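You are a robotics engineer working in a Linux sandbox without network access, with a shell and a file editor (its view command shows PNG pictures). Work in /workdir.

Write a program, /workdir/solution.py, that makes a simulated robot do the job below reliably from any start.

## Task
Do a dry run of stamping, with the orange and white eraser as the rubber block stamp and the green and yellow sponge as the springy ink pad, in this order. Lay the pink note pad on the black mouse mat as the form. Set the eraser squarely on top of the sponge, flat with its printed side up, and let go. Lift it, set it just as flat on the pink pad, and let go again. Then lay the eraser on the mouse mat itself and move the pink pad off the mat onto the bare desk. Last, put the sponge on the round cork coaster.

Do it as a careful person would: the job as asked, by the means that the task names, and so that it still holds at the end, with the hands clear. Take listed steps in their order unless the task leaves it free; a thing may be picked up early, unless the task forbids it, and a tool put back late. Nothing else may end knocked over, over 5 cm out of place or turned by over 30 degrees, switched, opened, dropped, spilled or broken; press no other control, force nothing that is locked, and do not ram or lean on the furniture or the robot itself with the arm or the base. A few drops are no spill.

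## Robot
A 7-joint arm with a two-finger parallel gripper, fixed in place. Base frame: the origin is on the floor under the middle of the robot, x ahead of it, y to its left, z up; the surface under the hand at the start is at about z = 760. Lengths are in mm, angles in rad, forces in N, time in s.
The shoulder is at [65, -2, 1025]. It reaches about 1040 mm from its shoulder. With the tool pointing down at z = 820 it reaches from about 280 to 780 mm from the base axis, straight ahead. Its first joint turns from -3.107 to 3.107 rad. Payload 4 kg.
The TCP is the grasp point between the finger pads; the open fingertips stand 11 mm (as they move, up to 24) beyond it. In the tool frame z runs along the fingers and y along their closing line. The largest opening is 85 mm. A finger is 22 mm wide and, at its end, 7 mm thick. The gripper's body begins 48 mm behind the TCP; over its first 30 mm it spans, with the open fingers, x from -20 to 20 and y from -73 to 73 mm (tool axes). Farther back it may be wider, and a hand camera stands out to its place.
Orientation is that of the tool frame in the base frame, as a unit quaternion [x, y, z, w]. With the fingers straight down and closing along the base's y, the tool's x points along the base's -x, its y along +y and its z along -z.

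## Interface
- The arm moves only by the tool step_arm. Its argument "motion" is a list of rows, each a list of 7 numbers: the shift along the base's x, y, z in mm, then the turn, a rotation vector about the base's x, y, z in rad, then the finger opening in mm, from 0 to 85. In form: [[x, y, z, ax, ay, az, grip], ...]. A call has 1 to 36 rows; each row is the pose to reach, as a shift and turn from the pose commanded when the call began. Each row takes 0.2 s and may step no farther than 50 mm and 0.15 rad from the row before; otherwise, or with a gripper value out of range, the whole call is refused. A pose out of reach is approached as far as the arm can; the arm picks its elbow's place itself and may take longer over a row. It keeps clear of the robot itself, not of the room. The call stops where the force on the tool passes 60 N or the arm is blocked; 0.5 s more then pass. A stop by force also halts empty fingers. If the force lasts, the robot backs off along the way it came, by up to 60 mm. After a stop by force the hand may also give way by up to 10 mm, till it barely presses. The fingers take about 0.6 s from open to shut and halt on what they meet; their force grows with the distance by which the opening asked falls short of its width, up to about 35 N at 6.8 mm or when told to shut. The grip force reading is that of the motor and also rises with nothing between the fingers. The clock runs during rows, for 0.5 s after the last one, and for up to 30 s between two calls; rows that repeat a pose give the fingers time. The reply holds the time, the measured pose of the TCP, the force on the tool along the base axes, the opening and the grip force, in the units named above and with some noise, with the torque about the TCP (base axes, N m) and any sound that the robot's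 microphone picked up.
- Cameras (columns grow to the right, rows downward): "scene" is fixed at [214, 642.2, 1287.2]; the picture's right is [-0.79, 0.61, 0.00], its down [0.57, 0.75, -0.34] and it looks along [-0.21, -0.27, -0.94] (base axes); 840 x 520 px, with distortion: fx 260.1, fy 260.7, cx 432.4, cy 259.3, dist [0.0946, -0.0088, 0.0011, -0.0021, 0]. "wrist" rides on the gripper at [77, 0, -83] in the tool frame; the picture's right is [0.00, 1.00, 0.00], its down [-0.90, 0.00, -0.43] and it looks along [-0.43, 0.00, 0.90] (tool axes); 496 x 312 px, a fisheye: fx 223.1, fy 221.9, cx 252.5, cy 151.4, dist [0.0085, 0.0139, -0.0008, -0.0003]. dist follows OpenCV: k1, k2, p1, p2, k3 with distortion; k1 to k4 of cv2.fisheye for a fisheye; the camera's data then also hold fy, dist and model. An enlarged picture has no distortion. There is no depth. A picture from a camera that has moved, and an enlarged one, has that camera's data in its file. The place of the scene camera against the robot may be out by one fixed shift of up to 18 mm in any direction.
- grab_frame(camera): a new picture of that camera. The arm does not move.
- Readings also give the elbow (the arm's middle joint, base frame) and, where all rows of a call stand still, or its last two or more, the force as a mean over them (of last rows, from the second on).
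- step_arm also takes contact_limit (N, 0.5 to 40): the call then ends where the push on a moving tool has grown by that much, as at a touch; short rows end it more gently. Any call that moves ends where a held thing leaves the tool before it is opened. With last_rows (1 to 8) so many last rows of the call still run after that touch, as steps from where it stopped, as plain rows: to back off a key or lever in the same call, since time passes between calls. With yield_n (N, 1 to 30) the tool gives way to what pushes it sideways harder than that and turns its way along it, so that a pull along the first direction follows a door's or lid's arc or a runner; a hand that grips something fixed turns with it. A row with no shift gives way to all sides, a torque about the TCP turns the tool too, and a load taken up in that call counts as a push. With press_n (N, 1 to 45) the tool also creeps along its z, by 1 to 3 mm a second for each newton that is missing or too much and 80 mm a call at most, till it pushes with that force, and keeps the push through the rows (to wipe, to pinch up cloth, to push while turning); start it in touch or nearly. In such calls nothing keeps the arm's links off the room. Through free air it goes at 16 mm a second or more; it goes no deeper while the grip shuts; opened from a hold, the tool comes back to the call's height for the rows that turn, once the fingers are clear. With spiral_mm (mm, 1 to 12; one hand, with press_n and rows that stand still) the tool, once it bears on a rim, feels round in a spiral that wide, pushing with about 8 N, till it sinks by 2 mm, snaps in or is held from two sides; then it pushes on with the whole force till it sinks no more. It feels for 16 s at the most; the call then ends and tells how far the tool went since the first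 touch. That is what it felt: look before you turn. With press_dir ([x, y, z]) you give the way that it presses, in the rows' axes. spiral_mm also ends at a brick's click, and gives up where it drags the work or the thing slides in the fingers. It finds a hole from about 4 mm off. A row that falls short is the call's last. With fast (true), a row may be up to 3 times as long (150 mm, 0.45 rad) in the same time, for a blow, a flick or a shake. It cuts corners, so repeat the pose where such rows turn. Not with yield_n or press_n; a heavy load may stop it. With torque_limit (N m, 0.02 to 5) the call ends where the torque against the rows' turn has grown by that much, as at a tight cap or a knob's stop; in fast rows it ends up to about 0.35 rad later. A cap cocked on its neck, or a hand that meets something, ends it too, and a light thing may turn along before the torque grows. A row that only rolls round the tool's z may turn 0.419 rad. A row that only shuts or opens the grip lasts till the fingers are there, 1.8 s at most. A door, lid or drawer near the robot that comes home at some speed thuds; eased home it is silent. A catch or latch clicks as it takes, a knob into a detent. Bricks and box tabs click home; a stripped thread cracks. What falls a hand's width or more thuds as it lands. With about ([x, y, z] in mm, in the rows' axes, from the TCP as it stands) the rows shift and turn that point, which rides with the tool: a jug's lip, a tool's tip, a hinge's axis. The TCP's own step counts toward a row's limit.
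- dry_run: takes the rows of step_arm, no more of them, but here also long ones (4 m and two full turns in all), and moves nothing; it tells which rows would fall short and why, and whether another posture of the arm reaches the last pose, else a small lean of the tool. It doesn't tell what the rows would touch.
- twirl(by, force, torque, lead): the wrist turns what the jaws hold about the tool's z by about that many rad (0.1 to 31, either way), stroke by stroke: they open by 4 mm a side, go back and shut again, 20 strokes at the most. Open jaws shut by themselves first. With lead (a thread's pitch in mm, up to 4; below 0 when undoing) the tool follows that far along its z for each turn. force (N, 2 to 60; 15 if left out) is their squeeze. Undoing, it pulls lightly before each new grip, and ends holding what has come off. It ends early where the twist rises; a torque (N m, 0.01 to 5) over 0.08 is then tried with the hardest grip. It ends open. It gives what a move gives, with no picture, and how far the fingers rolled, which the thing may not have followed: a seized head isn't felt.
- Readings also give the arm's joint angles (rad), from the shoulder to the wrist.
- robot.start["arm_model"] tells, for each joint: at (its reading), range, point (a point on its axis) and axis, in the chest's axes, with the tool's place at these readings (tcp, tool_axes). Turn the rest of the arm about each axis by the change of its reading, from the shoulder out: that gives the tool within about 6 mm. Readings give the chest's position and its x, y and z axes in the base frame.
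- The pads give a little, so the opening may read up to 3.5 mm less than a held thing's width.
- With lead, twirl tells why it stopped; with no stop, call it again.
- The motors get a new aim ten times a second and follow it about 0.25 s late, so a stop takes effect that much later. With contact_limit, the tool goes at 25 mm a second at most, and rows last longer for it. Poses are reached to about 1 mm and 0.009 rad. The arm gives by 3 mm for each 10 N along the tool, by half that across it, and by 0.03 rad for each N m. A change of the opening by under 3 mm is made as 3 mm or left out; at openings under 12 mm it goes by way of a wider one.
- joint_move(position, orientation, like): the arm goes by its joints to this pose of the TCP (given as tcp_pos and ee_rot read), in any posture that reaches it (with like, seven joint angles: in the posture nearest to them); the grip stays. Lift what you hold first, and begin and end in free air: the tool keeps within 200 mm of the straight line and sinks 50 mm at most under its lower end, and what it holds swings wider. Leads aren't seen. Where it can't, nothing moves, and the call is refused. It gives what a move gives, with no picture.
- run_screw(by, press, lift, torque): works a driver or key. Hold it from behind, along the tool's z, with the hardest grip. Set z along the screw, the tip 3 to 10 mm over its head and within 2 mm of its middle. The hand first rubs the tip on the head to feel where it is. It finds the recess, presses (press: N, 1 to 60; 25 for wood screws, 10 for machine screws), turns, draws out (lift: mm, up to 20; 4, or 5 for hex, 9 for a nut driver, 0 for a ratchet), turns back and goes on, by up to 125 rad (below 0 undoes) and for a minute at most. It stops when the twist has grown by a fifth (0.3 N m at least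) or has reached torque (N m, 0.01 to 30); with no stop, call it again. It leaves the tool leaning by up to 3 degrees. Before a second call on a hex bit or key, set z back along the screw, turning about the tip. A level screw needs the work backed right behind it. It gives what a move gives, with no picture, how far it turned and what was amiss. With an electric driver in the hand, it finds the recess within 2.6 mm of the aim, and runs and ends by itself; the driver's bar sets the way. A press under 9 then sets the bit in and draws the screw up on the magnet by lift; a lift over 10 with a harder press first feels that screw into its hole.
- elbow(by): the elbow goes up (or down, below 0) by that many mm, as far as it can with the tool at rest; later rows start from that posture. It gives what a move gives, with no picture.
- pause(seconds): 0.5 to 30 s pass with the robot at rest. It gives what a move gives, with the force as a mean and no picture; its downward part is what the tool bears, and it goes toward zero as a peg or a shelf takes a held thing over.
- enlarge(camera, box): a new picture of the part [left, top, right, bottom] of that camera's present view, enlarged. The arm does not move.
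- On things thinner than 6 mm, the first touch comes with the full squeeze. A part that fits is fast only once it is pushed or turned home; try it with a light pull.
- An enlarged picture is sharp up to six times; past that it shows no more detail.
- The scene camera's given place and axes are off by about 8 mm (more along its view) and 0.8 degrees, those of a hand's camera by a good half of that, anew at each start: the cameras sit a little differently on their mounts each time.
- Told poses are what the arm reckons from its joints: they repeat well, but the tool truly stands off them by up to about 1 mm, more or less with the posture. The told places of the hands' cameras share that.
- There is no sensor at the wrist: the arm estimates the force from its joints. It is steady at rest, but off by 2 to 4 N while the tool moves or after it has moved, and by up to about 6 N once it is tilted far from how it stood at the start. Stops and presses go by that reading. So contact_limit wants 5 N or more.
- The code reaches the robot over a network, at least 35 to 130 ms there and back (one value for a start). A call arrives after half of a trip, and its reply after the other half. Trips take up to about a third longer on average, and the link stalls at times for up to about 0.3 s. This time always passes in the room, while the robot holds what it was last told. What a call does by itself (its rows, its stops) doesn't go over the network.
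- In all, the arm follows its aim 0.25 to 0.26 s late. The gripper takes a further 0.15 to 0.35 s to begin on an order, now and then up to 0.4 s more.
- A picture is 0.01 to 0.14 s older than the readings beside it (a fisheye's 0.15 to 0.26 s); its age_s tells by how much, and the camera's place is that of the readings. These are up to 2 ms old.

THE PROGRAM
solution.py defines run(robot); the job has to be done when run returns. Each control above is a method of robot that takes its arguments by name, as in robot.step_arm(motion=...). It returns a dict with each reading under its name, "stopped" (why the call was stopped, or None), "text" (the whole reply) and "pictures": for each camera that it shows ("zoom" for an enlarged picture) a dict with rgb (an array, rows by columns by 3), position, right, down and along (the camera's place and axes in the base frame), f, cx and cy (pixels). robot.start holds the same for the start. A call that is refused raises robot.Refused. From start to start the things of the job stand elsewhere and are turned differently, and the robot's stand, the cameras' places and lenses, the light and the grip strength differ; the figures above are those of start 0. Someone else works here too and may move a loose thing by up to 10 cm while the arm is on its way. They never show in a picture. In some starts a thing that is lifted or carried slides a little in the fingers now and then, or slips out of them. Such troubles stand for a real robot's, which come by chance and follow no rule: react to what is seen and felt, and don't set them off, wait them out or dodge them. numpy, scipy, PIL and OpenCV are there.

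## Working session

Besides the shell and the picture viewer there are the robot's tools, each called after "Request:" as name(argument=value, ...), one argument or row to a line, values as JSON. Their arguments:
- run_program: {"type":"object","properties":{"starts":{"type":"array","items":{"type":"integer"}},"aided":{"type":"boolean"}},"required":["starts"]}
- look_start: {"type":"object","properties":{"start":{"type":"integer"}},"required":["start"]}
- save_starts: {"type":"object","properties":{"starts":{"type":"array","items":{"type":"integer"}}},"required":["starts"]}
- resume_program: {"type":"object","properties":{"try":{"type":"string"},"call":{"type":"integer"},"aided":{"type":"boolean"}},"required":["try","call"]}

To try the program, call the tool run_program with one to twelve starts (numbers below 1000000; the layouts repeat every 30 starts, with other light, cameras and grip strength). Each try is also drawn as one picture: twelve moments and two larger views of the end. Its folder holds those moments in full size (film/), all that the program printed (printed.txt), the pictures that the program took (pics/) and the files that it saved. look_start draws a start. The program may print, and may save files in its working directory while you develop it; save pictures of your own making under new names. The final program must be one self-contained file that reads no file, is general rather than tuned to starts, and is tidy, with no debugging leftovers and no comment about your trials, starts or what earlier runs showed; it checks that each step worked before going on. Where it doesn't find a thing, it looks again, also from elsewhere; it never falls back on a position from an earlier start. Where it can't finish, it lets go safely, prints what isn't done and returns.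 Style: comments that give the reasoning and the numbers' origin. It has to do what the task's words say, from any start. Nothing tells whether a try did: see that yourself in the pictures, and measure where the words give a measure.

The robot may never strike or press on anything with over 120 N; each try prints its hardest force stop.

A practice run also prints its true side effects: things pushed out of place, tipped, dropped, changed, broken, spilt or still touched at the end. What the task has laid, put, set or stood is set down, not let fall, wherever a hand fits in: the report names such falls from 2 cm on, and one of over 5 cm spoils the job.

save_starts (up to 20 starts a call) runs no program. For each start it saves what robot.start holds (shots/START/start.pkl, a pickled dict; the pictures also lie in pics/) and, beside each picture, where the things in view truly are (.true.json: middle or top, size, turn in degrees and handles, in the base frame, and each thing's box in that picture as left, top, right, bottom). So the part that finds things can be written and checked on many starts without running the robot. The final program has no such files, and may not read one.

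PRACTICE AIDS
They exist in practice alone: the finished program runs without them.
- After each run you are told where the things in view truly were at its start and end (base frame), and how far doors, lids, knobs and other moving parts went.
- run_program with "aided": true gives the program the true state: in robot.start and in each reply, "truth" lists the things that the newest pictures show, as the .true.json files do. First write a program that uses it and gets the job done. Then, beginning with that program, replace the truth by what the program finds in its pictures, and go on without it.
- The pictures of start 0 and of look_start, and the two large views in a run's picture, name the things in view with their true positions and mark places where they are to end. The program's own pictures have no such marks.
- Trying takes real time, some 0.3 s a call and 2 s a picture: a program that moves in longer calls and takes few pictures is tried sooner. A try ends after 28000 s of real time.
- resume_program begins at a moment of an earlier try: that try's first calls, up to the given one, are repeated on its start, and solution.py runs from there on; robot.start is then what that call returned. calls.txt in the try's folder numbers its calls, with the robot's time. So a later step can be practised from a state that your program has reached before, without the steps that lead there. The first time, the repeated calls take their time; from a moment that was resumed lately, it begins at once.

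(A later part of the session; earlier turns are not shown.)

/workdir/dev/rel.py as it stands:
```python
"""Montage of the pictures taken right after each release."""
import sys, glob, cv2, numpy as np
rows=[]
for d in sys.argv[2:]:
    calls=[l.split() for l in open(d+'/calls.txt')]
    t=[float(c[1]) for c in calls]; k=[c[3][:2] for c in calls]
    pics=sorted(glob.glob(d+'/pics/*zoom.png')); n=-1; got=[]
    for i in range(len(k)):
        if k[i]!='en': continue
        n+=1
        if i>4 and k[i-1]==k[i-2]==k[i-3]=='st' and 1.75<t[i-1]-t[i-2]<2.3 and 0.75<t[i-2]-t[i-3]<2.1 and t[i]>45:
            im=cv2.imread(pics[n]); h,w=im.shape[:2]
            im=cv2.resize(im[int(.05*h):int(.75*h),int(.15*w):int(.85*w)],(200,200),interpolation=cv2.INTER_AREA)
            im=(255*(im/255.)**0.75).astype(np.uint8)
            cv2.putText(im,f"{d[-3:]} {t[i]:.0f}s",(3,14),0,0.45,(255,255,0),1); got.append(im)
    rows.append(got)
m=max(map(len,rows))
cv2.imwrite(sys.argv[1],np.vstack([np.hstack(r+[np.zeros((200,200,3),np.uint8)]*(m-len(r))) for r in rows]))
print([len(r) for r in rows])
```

View /workdir/dev/v.png

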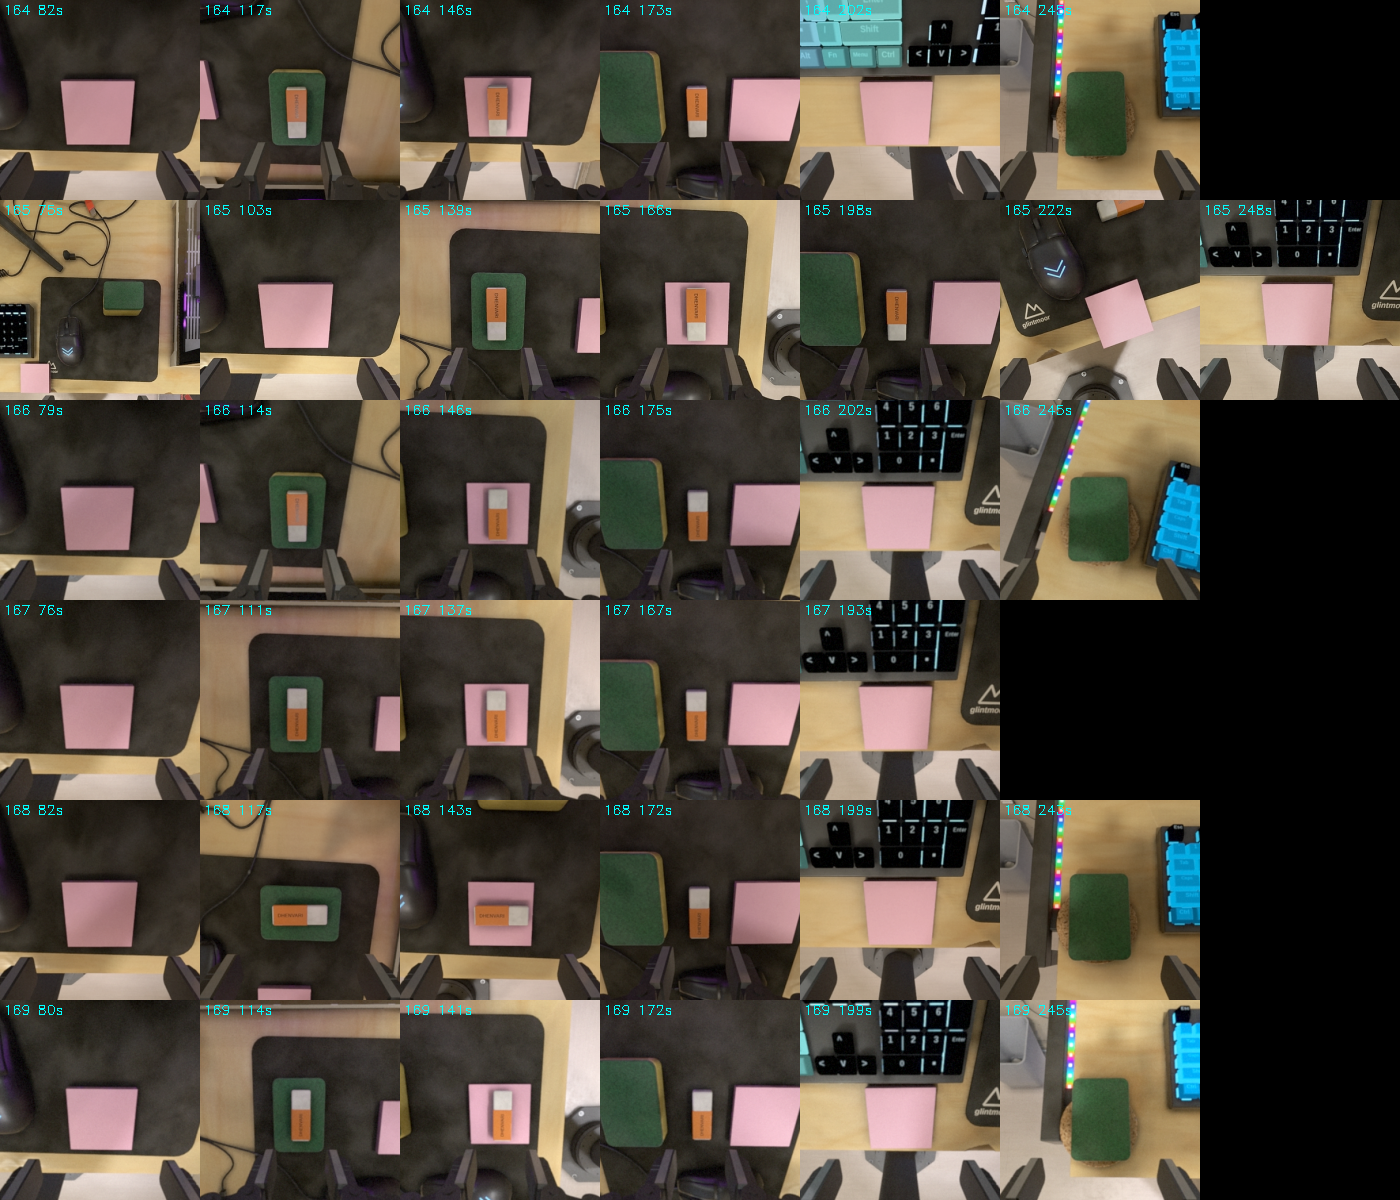

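Request:
run_program(
  starts=[176,177,178,179,180,181,182,183,184,185,186,187],
)

```text
start 176: the program ran to its end; ended at 273 s after 138 calls; force stops 0; side effects: none; picture: runs/037_start176/film.png
truly, at the start (base frame, mm): sticky notes middle [315.0, 315.0, 765.0], turned -45.0 degrees; mouse mat middle [576.0, 233.0, 761.0], turned -46.0 degrees; eraser middle [243.0, 373.0, 766.0], turned 147.0 degrees; sponge middle [665.0, 240.0, 779.0]; plywood desk top [566.0, 424.0, 760.0], turned -45.0 degrees; coaster middle [150.0, 789.0, 763.0], turned 137.0 degrees; left mouse button middle [507.0, 294.0, 789.0], slid to -0.0 (shut 0.0, open 1.0); number pad enter key middle [405.0, 330.0, 786.0], slid to -0.0 (shut 0.0, open 4.0); scroll wheel middle [518.0, 284.0, 786.0], turned to -0.0 degrees (shut 0.0, open 360.0); right mouse button middle [529.0, 274.0, 789.0], slid to -0.0 (shut 0.0, open 1.0); number pad dot key middle [385.0, 337.0, 785.0], slid to -0.0 (shut 0.0, open 4.0); computer mouse middle [498.0, 258.0, 783.0], turned -45.0 degrees; number pad plus key middle [432.0, 357.0, 788.0], slid to -0.0 (shut 0.0, open 4.0); number pad three key middle [398.0, 350.0, 786.0], slid to -0.0 (shut 0.0, open 4.0); number pad six key middle [411.0, 364.0, 787.0], slid to -0.0 (shut 0.0, open 4.0); number pad minus key middle [452.0, 378.0, 790.0], slid to -0.0 (shut 0.0, open 4.0)
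truly, at the end (base frame, mm): sticky notes middle [320.0, 311.0, 765.0], turned -45.0 degrees; mouse mat middle [576.0, 233.0, 761.0], turned -46.0 degrees; eraser middle [599.0, 199.0, 769.0], turned -45.0 degrees; sponge middle [157.0, 792.0, 782.0]; plywood desk top [566.0, 424.0, 760.0], turned -45.0 degrees; coaster middle [150.0, 789.0, 763.0], turned 136.0 degrees; right mouse button middle [530.0, 274.0, 789.0], slid to -0.0 (shut 0.0, open 1.0); scroll wheel middle [518.0, 284.0, 786.0], turned to -0.0 degrees (shut 0.0, open 360.0); computer mouse middle [498.0, 258.0, 783.0], turned -45.0 degrees; left mouse button middle [507.0, 294.0, 789.0], slid to -0.0 (shut 0.0, open 1.0); forward thumb button middle [482.0, 288.0, 784.0], slid to -0.0 (shut 0.0, open 1.0); number pad enter key middle [405.0, 330.0, 786.0], slid to -0.0 (shut 0.0, open 4.0); number pad plus key middle [432.0, 357.0, 788.0], slid to -0.0 (shut 0.0, open 4.0); number pad minus key middle [452.0, 378.0, 790.0], slid to -0.0 (shut 0.0, open 4.0); lock key middle [468.0, 395.0, 791.0], slid to -0.0 (shut 0.0, open 4.0); number pad three key middle [398.0, 350.0, 786.0], slid to -0.0 (shut 0.0, open 4.0)
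truly, parts that move: left mouse button slides from 0 (shut) to 1 (open) mm: -0 at the start, -0 to -0 on the way, -0 at the end; number pad enter key slides from 0 (shut) to 4 (open) mm: -0 at the start, -0 to -0 on the way, -0 at the end; scroll wheel turns from 0 (shut) to 360 (open) degrees: -0 at the start, -0 to -0 on the way, -0 at the end; right mouse button slides from 0 (shut) to 1 (open) mm: -0 at the start, -0 to -0 on the way, -0 at the end; number pad dot key slides from 0 (shut) to 4 (open) mm: -0 at the start, -0 to -0 on the way, -0 at the end; number pad plus key slides from 0 (shut) to 4 (open) mm: -0 at the start, -0 to -0 on the way, -0 at the end; number pad three key slides from 0 (shut) to 4 (open) mm: -0 at the start, -0 to -0 on the way, -0 at the end; number pad six key slides from 0 (shut) to 4 (open) mm: -0 at the start, -0 to -0 on the way, -0 at the end
Mishap: the eraser is no longer where it was
Done.

start 177: the program ran to its end; ended at 271 s after 143 calls; force stops 0; side effects: none; picture: runs/037_start177/film.png
truly, at the start (base frame, mm): sticky notes middle [350.0, 421.0, 765.0], turned -45.0 degrees; mouse mat middle [611.0, 339.0, 761.0], turned -46.0 degrees; eraser middle [287.0, 480.0, 766.0], turned 66.0 degrees; sponge middle [700.0, 347.0, 779.0]; plywood desk top [601.0, 531.0, 760.0], turned -45.0 degrees; coaster middle [144.0, 861.0, 763.0], turned 39.0 degrees; space key middle [228.0, 631.0, 785.0], slid to -0.0 (shut 0.0, open 4.0); alt key middle [177.0, 681.0, 785.0], slid to -0.0 (shut 0.0, open 4.0); sys key middle [160.0, 698.0, 785.0], slid to -0.0 (shut 0.0, open 4.0); ctrl key middle [143.0, 715.0, 785.0], slid to -0.0 (shut 0.0, open 4.0); second alt key middle [279.0, 581.0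, 785.0], slid to -0.0 (shut 0.0, open 4.0); v key middle [226.0, 660.0, 786.0], slid to -0.0 (shut 0.0, open 4.0); c key middle [212.0, 673.0, 786.0], slid to -0.0 (shut 0.0, open 4.0); b key middle [239.0, 647.0, 786.0], slid to -0.0 (shut 0.0, open 4.0); x key middle [198.0, 687.0, 786.0], slid to -0.0 (shut 0.0, open 4.0); n key middle [253.0, 633.0, 786.0], slid to -0.0 (shut 0.0, open 4.0)
truly, at the end (base frame, mm): sticky notes middle [356.0, 419.0, 765.0], turned -44.0 degrees; mouse mat middle [611.0, 339.0, 761.0], turned -46.0 degrees; eraser middle [634.0, 308.0, 769.0], turned 136.0 degrees; sponge middle [149.0, 861.0, 782.0]; plywood desk top [601.0, 531.0, 760.0], turned -45.0 degrees; coaster middle [144.0, 861.0, 763.0], turned 39.0 degrees; right mouse button middle [565.0, 380.0, 789.0], slid to -0.0 (shut 0.0, open 1.0); scroll wheel middle [553.0, 390.0, 786.0], turned to -0.0 degrees (shut 0.0, open 360.0); computer mouse middle [533.0, 365.0, 783.0], turned -45.0 degrees; left mouse button middle [542.0, 400.0, 789.0], slid to -0.0 (shut 0.0, open 1.0); back thumb button middle [506.0, 382.0, 784.0], slid to -0.0 (shut 0.0, open 1.0); forward thumb button middle [517.0, 394.0, 784.0], slid to -0.0 (shut 0.0, open 1.0); number pad enter key middle [440.0, 436.0, 786.0], slid to -0.0 (shut 0.0, open 4.0); number pad plus key middle [467.0, 464.0, 788.0], slid to -0.0 (shut 0.0, open 4.0); number pad minus key middle [487.0, 484.0, 790.0], slid to -0.0 (shut 0.0, open 4.0); lock key middle [504.0, 501.0, 791.0], slid to -0.0 (shut 0.0, open 4.0)
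truly, parts that move: space key slides from 0 (shut) to 4 (open) mm: -0 at the start, -0 to -0 on the way, -0 at the end; alt key slides from 0 (shut) to 4 (open) mm: -0 at the start, -0 to -0 on the way, -0 at the end; sys key slides from 0 (shut) to 4 (open) mm: -0 at the start, -0 to -0 on the way, -0 at the end; ctrl key slides from 0 (shut) to 4 (open) mm: -0 at the start, -0 to -0 on the way, -0 at the end; second alt key slides from 0 (shut) to 4 (open) mm: -0 at the start, -0 to -0 on the way, -0 at the end; v key slides from 0 (shut) to 4 (open) mm: -0 at the start, -0 to -0 on the way, -0 at the end; c key slides from 0 (shut) to 4 (open) mm: -0 at the start, -0 to -0 on the way, -0 at the end; b key slides from 0 (shut) to 4 (open) mm: -0 at the start, -0 to -0 on the way, -0 at the end
Mishap: stopped in row 19: the held thing left the tool; the commanded pose is now the measured one
Done.

start 178: the program ran to its end; ended at 260 s after 133 calls; force stops 0; side effects: none; picture: runs/037_start178/film.png
truly, at the start (base frame, mm): sticky notes middle [315.0, 385.0, 765.0], turned -45.0 degrees; mouse mat middle [575.0, 304.0, 761.0], turned -46.0 degrees; eraser middle [99.0, 577.0, 766.0], turned 86.0 degrees; sponge middle [665.0, 311.0, 779.0]; plywood desk top [565.0, 495.0, 760.0], turned -45.0 degrees; coaster middle [16.0, 725.0, 763.0], turned 156.0 degrees; computer mouse middle [497.0, 329.0, 783.0], turned -45.0 degrees; right mouse button middle [529.0, 345.0, 789.0], slid to -0.0 (shut 0.0, open 1.0); computer glass door middle [799.0, 260.0, 996.0], turned to 0.0 degrees (shut 0.0, open 48.0); left mouse button middle [507.0, 364.0, 789.0], slid to -0.0 (shut 0.0, open 1.0); number pad enter key middle [405.0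, 401.0, 786.0], slid to -0.0 (shut 0.0, open 4.0); number pad dot key middle [384.0, 408.0, 785.0], slid to -0.0 (shut 0.0, open 4.0); number pad three key middle [398.0, 421.0, 786.0], slid to -0.0 (shut 0.0, open 4.0); number pad plus key middle [431.0, 428.0, 788.0], slid to -0.0 (shut 0.0, open 4.0); number pad six key middle [411.0, 435.0, 787.0], slid to -0.0 (shut 0.0, open 4.0); intake fan middle [831.0, 39.0, 865.0], turned to -0.0 degrees (shut 0.0, open 360.0)
truly, at the end (base frame, mm): sticky notes middle [321.0, 384.0, 765.0], turned -45.0 degrees; mouse mat middle [576.0, 304.0, 761.0], turned -46.0 degrees; eraser middle [600.0, 276.0, 769.0], turned 136.0 degrees; sponge middle [20.0, 728.0, 782.0]; plywood desk top [565.0, 495.0, 760.0], turned -45.0 degrees; coaster middle [16.0, 725.0, 763.0], turned 156.0 degrees; right mouse button middle [529.0, 345.0, 789.0], slid to -0.0 (shut 0.0, open 1.0); scroll wheel middle [518.0, 355.0, 786.0], turned to -0.0 degrees (shut 0.0, open 360.0); computer mouse middle [498.0, 329.0, 783.0], turned -45.0 degrees; left mouse button middle [507.0, 364.0, 789.0], slid to -0.0 (shut 0.0, open 1.0); back thumb button middle [471.0, 347.0, 784.0], slid to -0.0 (shut 0.0, open 1.0); forward thumb button middle [481.0, 359.0, 784.0], slid to -0.0 (shut 0.0, open 1.0); number pad plus key middle [431.0, 428.0, 788.0], slid to -0.0 (shut 0.0, open 4.0); number pad enter key middle [405.0, 401.0, 786.0], slid to -0.0 (shut 0.0, open 4.0); number pad minus key middle [451.0, 449.0, 790.0], slid to -0.0 (shut 0.0, open 4.0); lock key middle [468.0, 466.0, 791.0], slid to -0.0 (shut 0.0, open 4.0)
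truly, parts that move: right mouse button slides from 0 (shut) to 1 (open) mm: -0 at the start, -0 to -0 on the way, -0 at the end; computer glass door turns from 0 (shut) to 48 (open) degrees: 0 at the start, 0 to 0 on the way, 0 at the end; left mouse button slides from 0 (shut) to 1 (open) mm: -0 at the start, -0 to -0 on the way, -0 at the end; number pad enter key slides from 0 (shut) to 4 (open) mm: -0 at the start, -0 to -0 on the way, -0 at the end; number pad dot key slides from 0 (shut) to 4 (open) mm: -0 at the start, -0 to -0 on the way, -0 at the end; number pad three key slides from 0 (shut) to 4 (open) mm: -0 at the start, -0 to -0 on the way, -0 at the end; number pad plus key slides from 0 (shut) to 4 (open) mm: -0 at the start, -0 to -0 on the way, -0 at the end; number pad six key slides from 0 (shut) to 4 (open) mm: -0 at the start, -0 to -0 on the way, -0 at the end
Done.

start 179: the program ran to its end; ended at 259 s after 134 calls; force stops 0; side effects: none; picture: runs/037_start179/film.png
truly, at the start (base frame, mm): sticky notes middle [314.0, 456.0, 765.0], turned -45.0 degrees; mouse mat middle [575.0, 374.0, 761.0], turned -46.0 degrees; eraser middle [178.0, 563.0, 766.0], turned -39.0 degrees; sponge middle [665.0, 382.0, 779.0]; plywood desk top [565.0, 566.0, 760.0], turned -45.0 degrees; coaster middle [78.0, 873.0, 763.0], turned 44.0 degrees; computer mouse middle [497.0, 400.0, 783.0], turned -45.0 degrees; right mouse button middle [529.0, 415.0, 789.0], slid to -0.0 (shut 0.0, open 1.0); left mouse button middle [507.0, 435.0, 789.0], slid to -0.0 (shut 0.0, open 1.0); scroll wheel middle [518.0, 425.0, 786.0], turned to -0.0 degrees (shut 0.0, open 360.0); number pad enter key middle [405.0, 472.0, 786.0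], slid to -0.0 (shut 0.0, open 4.0); number pad dot key middle [384.0, 478.0, 785.0], slid to -0.0 (shut 0.0, open 4.0); number pad three key middle [398.0, 492.0, 786.0], slid to -0.0 (shut 0.0, open 4.0); number pad plus key middle [431.0, 499.0, 788.0], slid to -0.0 (shut 0.0, open 4.0); number pad six key middle [411.0, 505.0, 787.0], slid to -0.0 (shut 0.0, open 4.0); number pad zero key middle [364.0, 498.0, 785.0], slid to -0.0 (shut 0.0, open 4.0)
truly, at the end (base frame, mm): sticky notes middle [317.0, 454.0, 765.0], turned -45.0 degrees; mouse mat middle [576.0, 374.0, 761.0], turned -46.0 degrees; eraser middle [599.0, 344.0, 769.0], turned -44.0 degrees; sponge middle [82.0, 872.0, 782.0]; plywood desk top [565.0, 566.0, 760.0], turned -45.0 degrees; coaster middle [78.0, 873.0, 763.0], turned 43.0 degrees; right mouse button middle [529.0, 415.0, 789.0], slid to -0.0 (shut 0.0, open 1.0); scroll wheel middle [518.0, 425.0, 786.0], turned to -0.0 degrees (shut 0.0, open 360.0); computer mouse middle [498.0, 400.0, 783.0], turned -45.0 degrees; left mouse button middle [507.0, 435.0, 789.0], slid to -0.0 (shut 0.0, open 1.0); back thumb button middle [471.0, 417.0, 784.0], slid to -0.0 (shut 0.0, open 1.0); forward thumb button middle [481.0, 429.0, 784.0], slid to -0.0 (shut 0.0, open 1.0); number pad enter key middle [405.0, 472.0, 786.0], slid to -0.0 (shut 0.0, open 4.0); number pad plus key middle [431.0, 499.0, 788.0], slid to -0.0 (shut 0.0, open 4.0); number pad minus key middle [451.0, 519.0, 790.0], slid to -0.0 (shut 0.0, open 4.0); lock key middle [468.0, 537.0, 791.0], slid to -0.0 (shut 0.0, open 4.0)
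truly, parts that move: right mouse button slides from 0 (shut) to 1 (open) mm: -0 at the start, -0 to -0 on the way, -0 at the end; left mouse button slides from 0 (shut) to 1 (open) mm: -0 at the start, -0 to -0 on the way, -0 at the end; scroll wheel turns from 0 (shut) to 360 (open) degrees: -0 at the start, -0 to -0 on the way, -0 at the end; number pad enter key slides from 0 (shut) to 4 (open) mm: -0 at the start, -0 to -0 on the way, -0 at the end; number pad dot key slides from 0 (shut) to 4 (open) mm: -0 at the start, -0 to -0 on the way, -0 at the end; number pad three key slides from 0 (shut) to 4 (open) mm: -0 at the start, -0 to -0 on the way, -0 at the end; number pad plus key slides from 0 (shut) to 4 (open) mm: -0 at the start, -0 to -0 on the way, -0 at the end; number pad six key slides from 0 (shut) to 4 (open) mm: -0 at the start, -0 to -0 on the way, -0 at the end
Mishap: the note pad is no longer where it was
Done.

start 180: the program ran to its end; ended at 270 s after 144 calls; force stops 0; side effects: none; picture: runs/037_start180/film.png
truly, at the start (base frame, mm): sticky notes middle [315.0, 385.0, 765.0], turned -45.0 degrees; mouse mat middle [576.0, 303.0, 761.0], turned -46.0 degrees; eraser middle [245.0, 437.0, 766.0], turned -137.0 degrees; sponge middle [665.0, 311.0, 779.0]; plywood desk top [566.0, 495.0, 760.0], turned -45.0 degrees; coaster middle [127.0, 839.0, 763.0], turned 56.0 degrees; number pad enter key middle [405.0, 401.0, 786.0], slid to -0.0 (shut 0.0, open 4.0); number pad dot key middle [385.0, 407.0, 785.0], slid to -0.0 (shut 0.0, open 4.0); computer mouse middle [498.0, 329.0, 783.0], turned -45.0 degrees; number pad three key middle [398.0, 421.0, 786.0], slid to -0.0 (shut 0.0, open 4.0);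 number pad zero key middle [364.0, 427.0, 785.0], slid to -0.0 (shut 0.0, open 4.0); left mouse button middle [507.0, 364.0, 789.0], slid to -0.0 (shut 0.0, open 1.0); number pad two key middle [384.0, 434.0, 786.0], slid to -0.0 (shut 0.0, open 4.0); number pad plus key middle [432.0, 428.0, 788.0], slid to -0.0 (shut 0.0, open 4.0); number pad six key middle [411.0, 435.0, 787.0], slid to -0.0 (shut 0.0, open 4.0); scroll wheel middle [518.0, 354.0, 786.0], turned to -0.0 degrees (shut 0.0, open 360.0)
truly, at the end (base frame, mm): sticky notes middle [318.0, 383.0, 765.0], turned -45.0 degrees; mouse mat middle [576.0, 303.0, 761.0], turned -46.0 degrees; eraser middle [600.0, 273.0, 769.0], turned -45.0 degrees; sponge middle [134.0, 842.0, 782.0]; plywood desk top [566.0, 495.0, 760.0], turned -45.0 degrees; coaster middle [127.0, 838.0, 763.0], turned 56.0 degrees; right mouse button middle [530.0, 345.0, 789.0], slid to -0.0 (shut 0.0, open 1.0); scroll wheel middle [518.0, 354.0, 786.0], turned to -0.0 degrees (shut 0.0, open 360.0); computer mouse middle [498.0, 329.0, 783.0], turned -45.0 degrees; left mouse button middle [507.0, 364.0, 789.0], slid to -0.0 (shut 0.0, open 1.0); forward thumb button middle [482.0, 358.0, 784.0], slid to -0.0 (shut 0.0, open 1.0); number pad plus key middle [432.0, 428.0, 788.0], slid to -0.0 (shut 0.0, open 4.0); number pad enter key middle [405.0, 401.0, 786.0], slid to -0.0 (shut 0.0, open 4.0); number pad minus key middle [452.0, 448.0, 790.0], slid to -0.0 (shut 0.0, open 4.0); lock key middle [468.0, 466.0, 791.0], slid to -0.0 (shut 0.0, open 4.0); monitor power button middle [671.0, 482.0, 945.0], slid to -0.0 (shut 0.0, open 2.0)
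truly, parts that move: number pad enter key slides from 0 (shut) to 4 (open) mm: -0 at the start, -0 to -0 on the way, -0 at the end; number pad dot key slides from 0 (shut) to 4 (open) mm: -0 at the start, -0 to -0 on the way, -0 at the end; number pad three key slides from 0 (shut) to 4 (open) mm: -0 at the start, -0 to -0 on the way, -0 at the end; number pad zero key slides from 0 (shut) to 4 (open) mm: -0 at the start, -0 to -0 on the way, -0 at the end; left mouse button slides from 0 (shut) to 1 (open) mm: -0 at the start, -0 to -0 on the way, -0 at the end; number pad two key slides from 0 (shut) to 4 (open) mm: -0 at the start, -0 to -0 on the way, -0 at the end; number pad plus key slides from 0 (shut) to 4 (open) mm: -0 at the start, -0 to -0 on the way, -0 at the end; number pad six key slides from 0 (shut) to 4 (open) mm: -0 at the start, -0 to -0 on the way, -0 at the end
Mishap: stopped in row 4: the held thing left the tool; the commanded pose is now the measured one
Done.

start 181: the program ran to its end; ended at 258 s after 133 calls; force stops 0; side effects: none; picture: runs/037_start181/film.png
truly, at the start (base frame, mm): sticky notes middle [211.0, 400.0, 765.0], turned 38.0 degrees; mouse mat middle [540.0, 268.0, 761.0], turned -46.0 degrees; eraser middle [133.0, 472.0, 766.0], turned 163.0 degrees; sponge middle [629.0, 276.0, 779.0]; plywood desk top [530.0, 460.0, 760.0], turned -45.0 degrees; coaster middle [194.0, 852.0, 763.0], turned 82.0 degrees; fn key middle [225.0, 494.0, 785.0], slid to -0.0 (shut 0.0, open 4.0); menu key middle [242.0, 477.0, 785.0], slid to -0.0 (shut 0.0, open 4.0); slash key middle [237.0, 509.0, 786.0], slid to -0.0 (shut 0.0, open 4.0); second shift key middle [262.0, 484.0, 786.0], slid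 to -0.0 (shut 0.0, open 4.0); second alt key middle [208.0, 511.0, 785.0], slid to -0.0 (shut 0.0, open 4.0); second ctrl key middle [259.0, 461.0, 785.0], slid to -0.0 (shut 0.0, open 4.0); dot key middle [223.0, 522.0, 786.0], slid to -0.0 (shut 0.0, open 4.0); quote key middle [257.0, 516.0, 787.0], slid to -0.0 (shut 0.0, open 4.0); semicolon key middle [243.0, 529.0, 787.0], slid to -0.0 (shut 0.0, open 4.0); enter key middle [279.0, 494.0, 787.0], slid to -0.0 (shut 0.0, open 4.0)
truly, at the end (base frame, mm): sticky notes middle [282.0, 349.0, 765.0], turned 45.0 degrees; mouse mat middle [540.0, 268.0, 761.0], turned -46.0 degrees; eraser middle [563.0, 237.0, 769.0], turned -45.0 degrees; sponge middle [194.0, 854.0, 782.0]; plywood desk top [530.0, 460.0, 760.0], turned -45.0 degrees; coaster middle [194.0, 852.0, 763.0], turned 82.0 degrees; right mouse button middle [494.0, 309.0, 789.0], slid to -0.0 (shut 0.0, open 1.0); scroll wheel middle [483.0, 319.0, 786.0], turned to -0.0 degrees (shut 0.0, open 360.0); computer mouse middle [462.0, 294.0, 783.0], turned -45.0 degrees; left mouse button middle [471.0, 329.0, 789.0], slid to -0.0 (shut 0.0, open 1.0); back thumb button middle [436.0, 311.0, 784.0], slid to -0.0 (shut 0.0, open 1.0); forward thumb button middle [446.0, 323.0, 784.0], slid to -0.0 (shut 0.0, open 1.0); number pad plus key middle [396.0, 393.0, 788.0], slid to -0.0 (shut 0.0, open 4.0); number pad enter key middle [369.0, 366.0, 786.0], slid to -0.0 (shut 0.0, open 4.0); number pad minus key middle [416.0, 413.0, 790.0], slid to -0.0 (shut 0.0, open 4.0); lock key middle [433.0, 430.0, 791.0], slid to -0.0 (shut 0.0, open 4.0)
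truly, parts that move: fn key slides from 0 (shut) to 4 (open) mm: -0 at the start, -0 to -0 on the way, -0 at the end; menu key slides from 0 (shut) to 4 (open) mm: -0 at the start, -0 to -0 on the way, -0 at the end; slash key slides from 0 (shut) to 4 (open) mm: -0 at the start, -0 to -0 on the way, -0 at the end; second shift key slides from 0 (shut) to 4 (open) mm: -0 at the start, -0 to -0 on the way, -0 at the end; second alt key slides from 0 (shut) to 4 (open) mm: -0 at the start, -0 to -0 on the way, -0 at the end; second ctrl key slides from 0 (shut) to 4 (open) mm: -0 at the start, -0 to -0 on the way, -0 at the end; dot key slides from 0 (shut) to 4 (open) mm: -0 at the start, -0 to -0 on the way, -0 at the end; quote key slides from 0 (shut) to 4 (open) mm: -0 at the start, -0 to -0 on the way, -0 at the end
Done.

start 182: the program ran to its end; ended at 251 s after 135 calls; force stops 0; side effects: none; picture: runs/037_start182/film.png
truly, at the start (base frame, mm): sticky notes middle [385.0, 386.0, 765.0], turned -45.0 degrees; mouse mat middle [646.0, 304.0, 761.0], turned -46.0 degrees; eraser middle [209.0, 521.0, 766.0], turned -55.0 degrees; sponge middle [735.0, 311.0, 779.0]; plywood desk top [636.0, 495.0, 760.0], turned -45.0 degrees; coaster middle [169.0, 810.0, 763.0], turned -151.0 degrees; computer mouse middle [568.0, 329.0, 783.0], turned -45.0 degrees; right mouse button middle [600.0, 345.0, 789.0], slid to -0.0 (shut 0.0, open 1.0); scroll wheel middle [589.0, 355.0, 786.0], turned to -0.0 degrees (shut 0.0, open 360.0); left mouse button middle [577.0, 364.0, 789.0], slid to -0.0 (shut 0.0, open 1.0); number pad enter key middle [475.0, 401.0, 786.0], slid to -0.0 (shut 0.0, open 4.0); number pad dot key middle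 [455.0, 408.0, 785.0], slid to -0.0 (shut 0.0, open 4.0); number pad three key middle [468.0, 421.0, 786.0], slid to -0.0 (shut 0.0, open 4.0); number pad zero key middle [435.0, 428.0, 785.0], slid to -0.0 (shut 0.0, open 4.0); number pad plus key middle [502.0, 428.0, 788.0], slid to -0.0 (shut 0.0, open 4.0); number pad two key middle [455.0, 435.0, 786.0], slid to -0.0 (shut 0.0, open 4.0)
truly, at the end (base frame, mm): sticky notes middle [390.0, 384.0, 765.0], turned -44.0 degrees; mouse mat middle [646.0, 304.0, 761.0], turned -46.0 degrees; eraser middle [656.0, 286.0, 769.0], turned -44.0 degrees; sponge middle [174.0, 808.0, 782.0]; plywood desk top [636.0, 495.0, 760.0], turned -45.0 degrees; coaster middle [169.0, 809.0, 763.0], turned -151.0 degrees; right mouse button middle [600.0, 345.0, 789.0], slid to -0.0 (shut 0.0, open 1.0); scroll wheel middle [589.0, 355.0, 786.0], turned to -0.0 degrees (shut 0.0, open 360.0); computer mouse middle [568.0, 329.0, 783.0], turned -45.0 degrees; left mouse button middle [577.0, 364.0, 789.0], slid to -0.0 (shut 0.0, open 1.0); forward thumb button middle [552.0, 359.0, 784.0], slid to -0.0 (shut 0.0, open 1.0); number pad enter key middle [475.0, 401.0, 786.0], slid to -0.0 (shut 0.0, open 4.0); number pad plus key middle [502.0, 428.0, 788.0], slid to -0.0 (shut 0.0, open 4.0); number pad minus key middle [522.0, 449.0, 790.0], slid to -0.0 (shut 0.0, open 4.0); lock key middle [539.0, 466.0, 791.0], slid to -0.0 (shut 0.0, open 4.0); number pad three key middle [468.0, 421.0, 786.0], slid to -0.0 (shut 0.0, open 4.0)
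truly, parts that move: right mouse button slides from 0 (shut) to 1 (open) mm: -0 at the start, -0 to -0 on the way, -0 at the end; scroll wheel turns from 0 (shut) to 360 (open) degrees: -0 at the start, -0 to -0 on the way, -0 at the end; left mouse button slides from 0 (shut) to 1 (open) mm: -0 at the start, -0 to -0 on the way, -0 at the end; number pad enter key slides from 0 (shut) to 4 (open) mm: -0 at the start, -0 to -0 on the way, -0 at the end; number pad dot key slides from 0 (shut) to 4 (open) mm: -0 at the start, -0 to -0 on the way, -0 at the end; number pad three key slides from 0 (shut) to 4 (open) mm: -0 at the start, -0 to -0 on the way, -0 at the end; number pad zero key slides from 0 (shut) to 4 (open) mm: -0 at the start, -0 to -0 on the way, -0 at the end; number pad plus key slides from 0 (shut) to 4 (open) mm: -0 at the start, -0 to -0 on the way, -0 at the end
Done.

start 183: the program ran to its end; ended at 296 s after 160 calls; force stops 0; side effects: none; picture: runs/037_start183/film.png
truly, at the start (base frame, mm): sticky notes middle [350.0, 350.0, 765.0], turned -45.0 degrees; mouse mat middle [611.0, 268.0, 761.0], turned -46.0 degrees; eraser middle [198.0, 481.0, 766.0], turned -75.0 degrees; sponge middle [700.0, 276.0, 779.0]; plywood desk top [601.0, 460.0, 760.0], turned -45.0 degrees; coaster middle [103.0, 750.0, 763.0], turned -48.0 degrees; second alt key middle [279.0, 511.0, 785.0], slid to -0.0 (shut 0.0, open 4.0); fn key middle [296.0, 494.0, 785.0], slid to -0.0 (shut 0.0, open 4.0); menu key middle [313.0, 477.0, 785.0], slid to -0.0 (shut 0.0, open 4.0); space key middle [228.0, 561.0, 785.0], slid to -0.0 (shut 0.0, open 4.0); second ctrl key middle [330.0, 461.0, 785.0], slid to -0.0 (shut 0.0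, open 4.0); dot key middle [294.0, 523.0, 786.0], slid to -0.0 (shut 0.0, open 4.0); comma key middle [280.0, 536.0, 786.0], slid to -0.0 (shut 0.0, open 4.0); slash key middle [307.0, 509.0, 786.0], slid to -0.0 (shut 0.0, open 4.0); m key middle [266.0, 549.0, 786.0], slid to -0.0 (shut 0.0, open 4.0); n key middle [253.0, 563.0, 786.0], slid to -0.0 (shut 0.0, open 4.0)
truly, at the end (base frame, mm): sticky notes middle [355.0, 348.0, 765.0], turned -45.0 degrees; mouse mat middle [611.0, 268.0, 761.0], turned -46.0 degrees; eraser middle [636.0, 235.0, 769.0], turned 135.0 degrees; sponge middle [107.0, 749.0, 782.0]; plywood desk top [601.0, 460.0, 760.0], turned -45.0 degrees; coaster middle [103.0, 749.0, 763.0], turned -48.0 degrees; right mouse button middle [565.0, 309.0, 789.0], slid to -0.0 (shut 0.0, open 1.0); scroll wheel middle [553.0, 319.0, 786.0], turned to -0.0 degrees (shut 0.0, open 360.0); computer mouse middle [533.0, 294.0, 783.0], turned -45.0 degrees; left mouse button middle [542.0, 329.0, 789.0], slid to -0.0 (shut 0.0, open 1.0); forward thumb button middle [517.0, 323.0, 784.0], slid to -0.0 (shut 0.0, open 1.0); number pad plus key middle [467.0, 393.0, 788.0], slid to -0.0 (shut 0.0, open 4.0); number pad enter key middle [440.0, 366.0, 786.0], slid to -0.0 (shut 0.0, open 4.0); number pad minus key middle [487.0, 413.0, 790.0], slid to -0.0 (shut 0.0, open 4.0); lock key middle [504.0, 430.0, 791.0], slid to -0.0 (shut 0.0, open 4.0); monitor power button middle [706.0, 447.0, 945.0], slid to -0.0 (shut 0.0, open 2.0)
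truly, parts that move: second alt key slides from 0 (shut) to 4 (open) mm: -0 at the start, -0 to -0 on the way, -0 at the end; fn key slides from 0 (shut) to 4 (open) mm: -0 at the start, -0 to -0 on the way, -0 at the end; menu key slides from 0 (shut) to 4 (open) mm: -0 at the start, -0 to -0 on the way, -0 at the end; space key slides from 0 (shut) to 4 (open) mm: -0 at the start, -0 to -0 on the way, -0 at the end; second ctrl key slides from 0 (shut) to 4 (open) mm: -0 at the start, -0 to -0 on the way, -0 at the end; dot key slides from 0 (shut) to 4 (open) mm: -0 at the start, -0 to -0 on the way, -0 at the end; comma key slides from 0 (shut) to 4 (open) mm: -0 at the start, -0 to -0 on the way, -0 at the end; slash key slides from 0 (shut) to 4 (open) mm: -0 at the start, -0 to -0 on the way, -0 at the end
Mishap: stopped in row 7: the held thing left the tool; the commanded pose is now the measured one
Mishap: stopped in row 5: the held thing left the tool; the commanded pose is now the measured one
Done.

start 184: the program ran to its end; ended at 253 s after 132 calls; force stops 0; side effects: none; picture: runs/037_start184/film.png
truly, at the start (base frame, mm): sticky notes middle [279.0, 421.0, 765.0], turned -45.0 degrees; mouse mat middle [540.0, 339.0, 761.0], turned -46.0 degrees; eraser middle [191.0, 502.0, 766.0], turned -45.0 degrees; sponge middle [629.0, 347.0, 779.0]; plywood desk top [530.0, 531.0, 760.0], turned -45.0 degrees; coaster middle [95.0, 872.0, 763.0], turned 148.0 degrees; right mouse button middle [494.0, 380.0, 789.0], slid to -0.0 (shut 0.0, open 1.0); computer mouse middle [462.0, 365.0, 783.0], turned -45.0 degrees; scroll wheel middle [483.0, 390.0, 786.0], turned to -0.0 degrees (shut 0.0, open 360.0); computer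 glass door middle [764.0, 296.0, 996.0], turned to 0.0 degrees (shut 0.0, open 48.0); left mouse button middle [471.0, 400.0, 789.0], slid to -0.0 (shut 0.0, open 1.0); monitor power button middle [635.0, 518.0, 945.0], slid to -0.0 (shut 0.0, open 2.0); number pad enter key middle [369.0, 436.0, 786.0], slid to -0.0 (shut 0.0, open 4.0); number pad plus key middle [396.0, 464.0, 788.0], slid to -0.0 (shut 0.0, open 4.0); number pad dot key middle [349.0, 443.0, 785.0], slid to -0.0 (shut 0.0, open 4.0); number pad three key middle [362.0, 456.0, 786.0], slid to -0.0 (shut 0.0, open 4.0)
truly, at the end (base frame, mm): sticky notes middle [283.0, 419.0, 765.0], turned -45.0 degrees; mouse mat middle [540.0, 339.0, 761.0], turned -46.0 degrees; eraser middle [566.0, 307.0, 769.0], turned 135.0 degrees; sponge middle [102.0, 873.0, 782.0]; plywood desk top [530.0, 531.0, 760.0], turned -45.0 degrees; coaster middle [95.0, 872.0, 763.0], turned 148.0 degrees; right mouse button middle [494.0, 380.0, 789.0], slid to -0.0 (shut 0.0, open 1.0); scroll wheel middle [483.0, 390.0, 786.0], turned to -0.0 degrees (shut 0.0, open 360.0); computer mouse middle [462.0, 365.0, 783.0], turned -45.0 degrees; left mouse button middle [471.0, 400.0, 789.0], slid to -0.0 (shut 0.0, open 1.0); back thumb button middle [436.0, 382.0, 784.0], slid to -0.0 (shut 0.0, open 1.0); forward thumb button middle [446.0, 394.0, 784.0], slid to -0.0 (shut 0.0, open 1.0); number pad enter key middle [369.0, 436.0, 786.0], slid to -0.0 (shut 0.0, open 4.0); number pad plus key middle [396.0, 464.0, 788.0], slid to -0.0 (shut 0.0, open 4.0); number pad minus key middle [416.0, 484.0, 790.0], slid to -0.0 (shut 0.0, open 4.0); computer glass door middle [764.0, 296.0, 996.0], turned to 0.0 degrees (shut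 0.0, open 48.0)
truly, parts that move: right mouse button slides from 0 (shut) to 1 (open) mm: -0 at the start, -0 to -0 on the way, -0 at the end; scroll wheel turns from 0 (shut) to 360 (open) degrees: -0 at the start, -0 to -0 on the way, -0 at the end; computer glass door turns from 0 (shut) to 48 (open) degrees: 0 at the start, 0 to 0 on the way, 0 at the end; left mouse button slides from 0 (shut) to 1 (open) mm: -0 at the start, -0 to -0 on the way, -0 at the end; monitor power button slides from 0 (shut) to 2 (open) mm: -0 at the start, -0 to -0 on the way, -0 at the end; number pad enter key slides from 0 (shut) to 4 (open) mm: -0 at the start, -0 to -0 on the way, -0 at the end; number pad plus key slides from 0 (shut) to 4 (open) mm: -0 at the start, -0 to -0 on the way, -0 at the end; number pad dot key slides from 0 (shut) to 4 (open) mm: -0 at the start, -0 to -0 on the way, -0 at the end
Done.

start 185: the program ran to its end; ended at 253 s after 130 calls; force stops 0; side effects: none; picture: runs/037_start185/film.png
truly, at the start (base frame, mm): sticky notes middle [385.0, 244.0, 765.0], turned -45.0 degrees; mouse mat middle [646.0, 162.0, 761.0], turned -46.0 degrees; eraser middle [282.0, 323.0, 766.0], turned -158.0 degrees; sponge middle [735.0, 170.0, 779.0]; plywood desk top [636.0, 354.0, 760.0], turned -45.0 degrees; coaster middle [216.0, 716.0, 763.0], turned -136.0 degrees; number pad six key middle [482.0, 293.0, 787.0], slid to -0.0 (shut 0.0, open 4.0); number pad five key middle [468.0, 307.0, 787.0], slid to -0.0 (shut 0.0, open 4.0); number pad three key middle [469.0, 280.0, 786.0], slid to -0.0 (shut 0.0, open 4.0); number pad two key middle [455.0, 293.0, 786.0], slid to -0.0 (shut 0.0, open 4.0); number pad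 nine key middle [495.0, 307.0, 788.0], slid to -0.0 (shut 0.0, open 4.0); number pad plus key middle [502.0, 287.0, 788.0], slid to -0.0 (shut 0.0, open 4.0); number pad eight key middle [482.0, 320.0, 788.0], slid to -0.0 (shut 0.0, open 4.0); number pad enter key middle [475.0, 260.0, 786.0], slid to -0.0 (shut 0.0, open 4.0); number pad four key middle [455.0, 320.0, 787.0], slid to -0.0 (shut 0.0, open 4.0); number pad dot key middle [455.0, 266.0, 785.0], slid to -0.0 (shut 0.0, open 4.0)
truly, at the end (base frame, mm): sticky notes middle [359.0, 273.0, 765.0], turned -44.0 degrees; mouse mat middle [646.0, 162.0, 761.0], turned -46.0 degrees; eraser middle [670.0, 130.0, 769.0], turned 136.0 degrees; sponge middle [221.0, 718.0, 782.0]; plywood desk top [636.0, 354.0, 760.0], turned -45.0 degrees; coaster middle [216.0, 715.0, 763.0], turned -136.0 degrees; right mouse button middle [600.0, 203.0, 789.0], slid to -0.0 (shut 0.0, open 1.0); scroll wheel middle [589.0, 213.0, 786.0], turned to -0.0 degrees (shut 0.0, open 360.0); computer mouse middle [568.0, 188.0, 783.0], turned -45.0 degrees; left mouse button middle [577.0, 223.0, 789.0], slid to -0.0 (shut 0.0, open 1.0); number pad plus key middle [502.0, 287.0, 788.0], slid to -0.0 (shut 0.0, open 4.0); number pad enter key middle [475.0, 260.0, 786.0], slid to -0.0 (shut 0.0, open 4.0); number pad minus key middle [522.0, 307.0, 790.0], slid to -0.0 (shut 0.0, open 4.0); lock key middle [539.0, 324.0, 791.0], slid to -0.0 (shut 0.0, open 4.0); monitor power button middle [741.0, 341.0, 945.0], slid to -0.0 (shut 0.0, open 2.0); number pad six key middle [482.0, 293.0, 787.0], slid to -0.0 (shut 0.0, open 4.0)
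truly, parts that move: number pad six key slides from 0 (shut) to 4 (open) mm: -0 at the start, -0 to -0 on the way, -0 at the end; number pad five key slides from 0 (shut) to 4 (open) mm: -0 at the start, -0 to -0 on the way, -0 at the end; number pad three key slides from 0 (shut) to 4 (open) mm: -0 at the start, -0 to -0 on the way, -0 at the end; number pad two key slides from 0 (shut) to 4 (open) mm: -0 at the start, -0 to -0 on the way, -0 at the end; number pad nine key slides from 0 (shut) to 4 (open) mm: -0 at the start, -0 to -0 on the way, -0 at the end; number pad plus key slides from 0 (shut) to 4 (open) mm: -0 at the start, -0 to -0 on the way, -0 at the end; number pad eight key slides from 0 (shut) to 4 (open) mm: -0 at the start, -0 to -0 on the way, -0 at the end; number pad enter key slides from 0 (shut) to 4 (open) mm: -0 at the start, -0 to -0 on the way, -0 at the end
Done.

start 186: the program ran to its end; ended at 245 s after 131 calls; force stops 0; side effects: none; picture: runs/037_start186/film.png
truly, at the start (base frame, mm): sticky notes middle [350.0, 421.0, 765.0], turned -45.0 degrees; mouse mat middle [611.0, 339.0, 761.0], turned -46.0 degrees; eraser middle [80.0, 656.0, 766.0], turned -53.0 degrees; sponge middle [700.0, 347.0, 779.0]; plywood desk top [601.0, 531.0, 760.0], turned -45.0 degrees; coaster middle [95.0, 781.0, 763.0], turned -45.0 degrees; second ctrl key middle [330.0, 531.0, 785.0], slid to -0.0 (shut 0.0, open 4.0); left key middle [348.0, 513.0, 785.0], slid to -0.0 (shut 0.0, open 4.0); down key middle [362.0, 500.0, 785.0], slid to -0.0 (shut 0.0, open 4.0); menu key middle [313.0, 548.0, 785.0], slid to -0.0 (shut 0.0, open 4.0); right key middle [376.0, 486.0, 785.0], slid to -0.0 (shut 0.0,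 open 4.0); fn key middle [296.0, 565.0, 785.0], slid to -0.0 (shut 0.0, open 4.0); second shift key middle [333.0, 555.0, 786.0], slid to -0.0 (shut 0.0, open 4.0); number pad zero key middle [399.0, 463.0, 785.0], slid to -0.0 (shut 0.0, open 4.0); second alt key middle [279.0, 581.0, 785.0], slid to -0.0 (shut 0.0, open 4.0); up key middle [375.0, 513.0, 786.0], slid to -0.0 (shut 0.0, open 4.0)
truly, at the end (base frame, mm): sticky notes middle [354.0, 420.0, 765.0], turned -45.0 degrees; mouse mat middle [611.0, 339.0, 761.0], turned -46.0 degrees; eraser middle [634.0, 304.0, 769.0], turned -45.0 degrees; sponge middle [93.0, 781.0, 782.0]; plywood desk top [601.0, 531.0, 760.0], turned -45.0 degrees; coaster middle [95.0, 781.0, 763.0], turned -45.0 degrees; right mouse button middle [565.0, 380.0, 789.0], slid to -0.0 (shut 0.0, open 1.0); computer mouse middle [533.0, 365.0, 783.0], turned -45.0 degrees; scroll wheel middle [553.0, 390.0, 786.0], turned to -0.0 degrees (shut 0.0, open 360.0); left mouse button middle [542.0, 400.0, 789.0], slid to -0.0 (shut 0.0, open 1.0); back thumb button middle [506.0, 382.0, 784.0], slid to -0.0 (shut 0.0, open 1.0); forward thumb button middle [517.0, 394.0, 784.0], slid to -0.0 (shut 0.0, open 1.0); number pad enter key middle [440.0, 436.0, 786.0], slid to -0.0 (shut 0.0, open 4.0); number pad plus key middle [467.0, 464.0, 788.0], slid to -0.0 (shut 0.0, open 4.0); number pad minus key middle [487.0, 484.0, 790.0], slid to -0.0 (shut 0.0, open 4.0); lock key middle [504.0, 501.0, 791.0], slid to -0.0 (shut 0.0, open 4.0)
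truly, parts that move: second ctrl key slides from 0 (shut) to 4 (open) mm: -0 at the start, -0 to -0 on the way, -0 at the end; left key slides from 0 (shut) to 4 (open) mm: -0 at the start, -0 to -0 on the way, -0 at the end; down key slides from 0 (shut) to 4 (open) mm: -0 at the start, -0 to -0 on the way, -0 at the end; menu key slides from 0 (shut) to 4 (open) mm: -0 at the start, -0 to -0 on the way, -0 at the end; right key slides from 0 (shut) to 4 (open) mm: -0 at the start, -0 to -0 on the way, -0 at the end; fn key slides from 0 (shut) to 4 (open) mm: -0 at the start, -0 to -0 on the way, -0 at the end; second shift key slides from 0 (shut) to 4 (open) mm: -0 at the start, -0 to -0 on the way, -0 at the end; number pad zero key slides from 0 (shut) to 4 (open) mm: -0 at the start, -0 to -0 on the way, -0 at the end
Done.

start 187: the program ran to its end; ended at 257 s after 132 calls; force stops 0; side effects: none; picture: runs/037_start187/film.png
truly, at the start (base frame, mm): sticky notes middle [279.0, 421.0, 765.0], turned -45.0 degrees; mouse mat middle [540.0, 339.0, 761.0], turned -46.0 degrees; eraser middle [41.0, 655.0, 766.0], turned -130.0 degrees; sponge middle [629.0, 347.0, 779.0]; plywood desk top [530.0, 531.0, 760.0], turned -45.0 degrees; coaster middle [60.0, 839.0, 763.0], turned 64.0 degrees; space key middle [157.0, 631.0, 785.0], slid to -0.0 (shut 0.0, open 4.0); second alt key middle [208.0, 581.0, 785.0], slid to -0.0 (shut 0.0, open 4.0); fn key middle [225.0, 565.0, 785.0], slid to -0.0 (shut 0.0, open 4.0); alt key middle [106.0, 681.0, 785.0], slid to -0.0 (shut 0.0, open 4.0); n key middle [182.0, 633.0, 786.0], slid to -0.0 (shut 0.0, open 4.0); m key middle [196.0, 620.0, 786.0], slid to -0.0 (shut 0.0,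 open 4.0); b key middle [169.0, 647.0, 786.0], slid to -0.0 (shut 0.0, open 4.0); comma key middle [209.0, 607.0, 786.0], slid to -0.0 (shut 0.0, open 4.0); v key middle [155.0, 660.0, 786.0], slid to -0.0 (shut 0.0, open 4.0); menu key middle [242.0, 548.0, 785.0], slid to -0.0 (shut 0.0, open 4.0)
truly, at the end (base frame, mm): sticky notes middle [284.0, 421.0, 765.0], turned -44.0 degrees; mouse mat middle [540.0, 339.0, 761.0], turned -46.0 degrees; eraser middle [567.0, 307.0, 769.0], turned -44.0 degrees; sponge middle [67.0, 842.0, 782.0]; plywood desk top [530.0, 531.0, 760.0], turned -45.0 degrees; coaster middle [60.0, 839.0, 763.0], turned 64.0 degrees; right mouse button middle [494.0, 380.0, 789.0], slid to -0.0 (shut 0.0, open 1.0); scroll wheel middle [483.0, 390.0, 786.0], turned to -0.0 degrees (shut 0.0, open 360.0); computer mouse middle [462.0, 365.0, 783.0], turned -45.0 degrees; left mouse button middle [471.0, 400.0, 789.0], slid to -0.0 (shut 0.0, open 1.0); forward thumb button middle [446.0, 394.0, 784.0], slid to -0.0 (shut 0.0, open 1.0); number pad plus key middle [396.0, 464.0, 788.0], slid to -0.0 (shut 0.0, open 4.0); number pad enter key middle [369.0, 436.0, 786.0], slid to -0.0 (shut 0.0, open 4.0); computer glass door middle [764.0, 296.0, 996.0], turned to 0.0 degrees (shut 0.0, open 48.0); number pad minus key middle [416.0, 484.0, 790.0], slid to -0.0 (shut 0.0, open 4.0); monitor power button middle [635.0, 518.0, 945.0], slid to -0.0 (shut 0.0, open 2.0)
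truly, parts that move: space key slides from 0 (shut) to 4 (open) mm: -0 at the start, -0 to -0 on the way, -0 at the end; second alt key slides from 0 (shut) to 4 (open) mm: -0 at the start, -0 to -0 on the way, -0 at the end; fn key slides from 0 (shut) to 4 (open) mm: -0 at the start, -0 to -0 on the way, -0 at the end; alt key slides from 0 (shut) to 4 (open) mm: -0 at the start, -0 to -0 on the way, -0 at the end; n key slides from 0 (shut) to 4 (open) mm: -0 at the start, -0 to -0 on the way, -0 at the end; m key slides from 0 (shut) to 4 (open) mm: -0 at the start, -0 to -0 on the way, -0 at the end; b key slides from 0 (shut) to 4 (open) mm: -0 at the start, -0 to -0 on the way, -0 at the end; comma key slides from 0 (shut) to 4 (open) mm: -0 at the start, -0 to -0 on the way, -0 at the end
Done.
```

```bash
cd /workdir; sed -i 's/1.75<t\[i-1\]-t\[i-2\]<2.3/1.75<t[i-1]-t[i-2]<2.45/; s/(200,200)/(170,170)/g; s/(200,200,3)/(170,170,3)/' dev/rel.py; python3 dev/rel.py dev/v.png runs/037_start17[6-9] runs/037_start18[01]; python3 dev/rel.py dev/v2.png runs/037_start18[2-7]
```

```text
[6, 7, 6, 6, 7, 6]
[6, 8, 6, 6, 5, 6]
```

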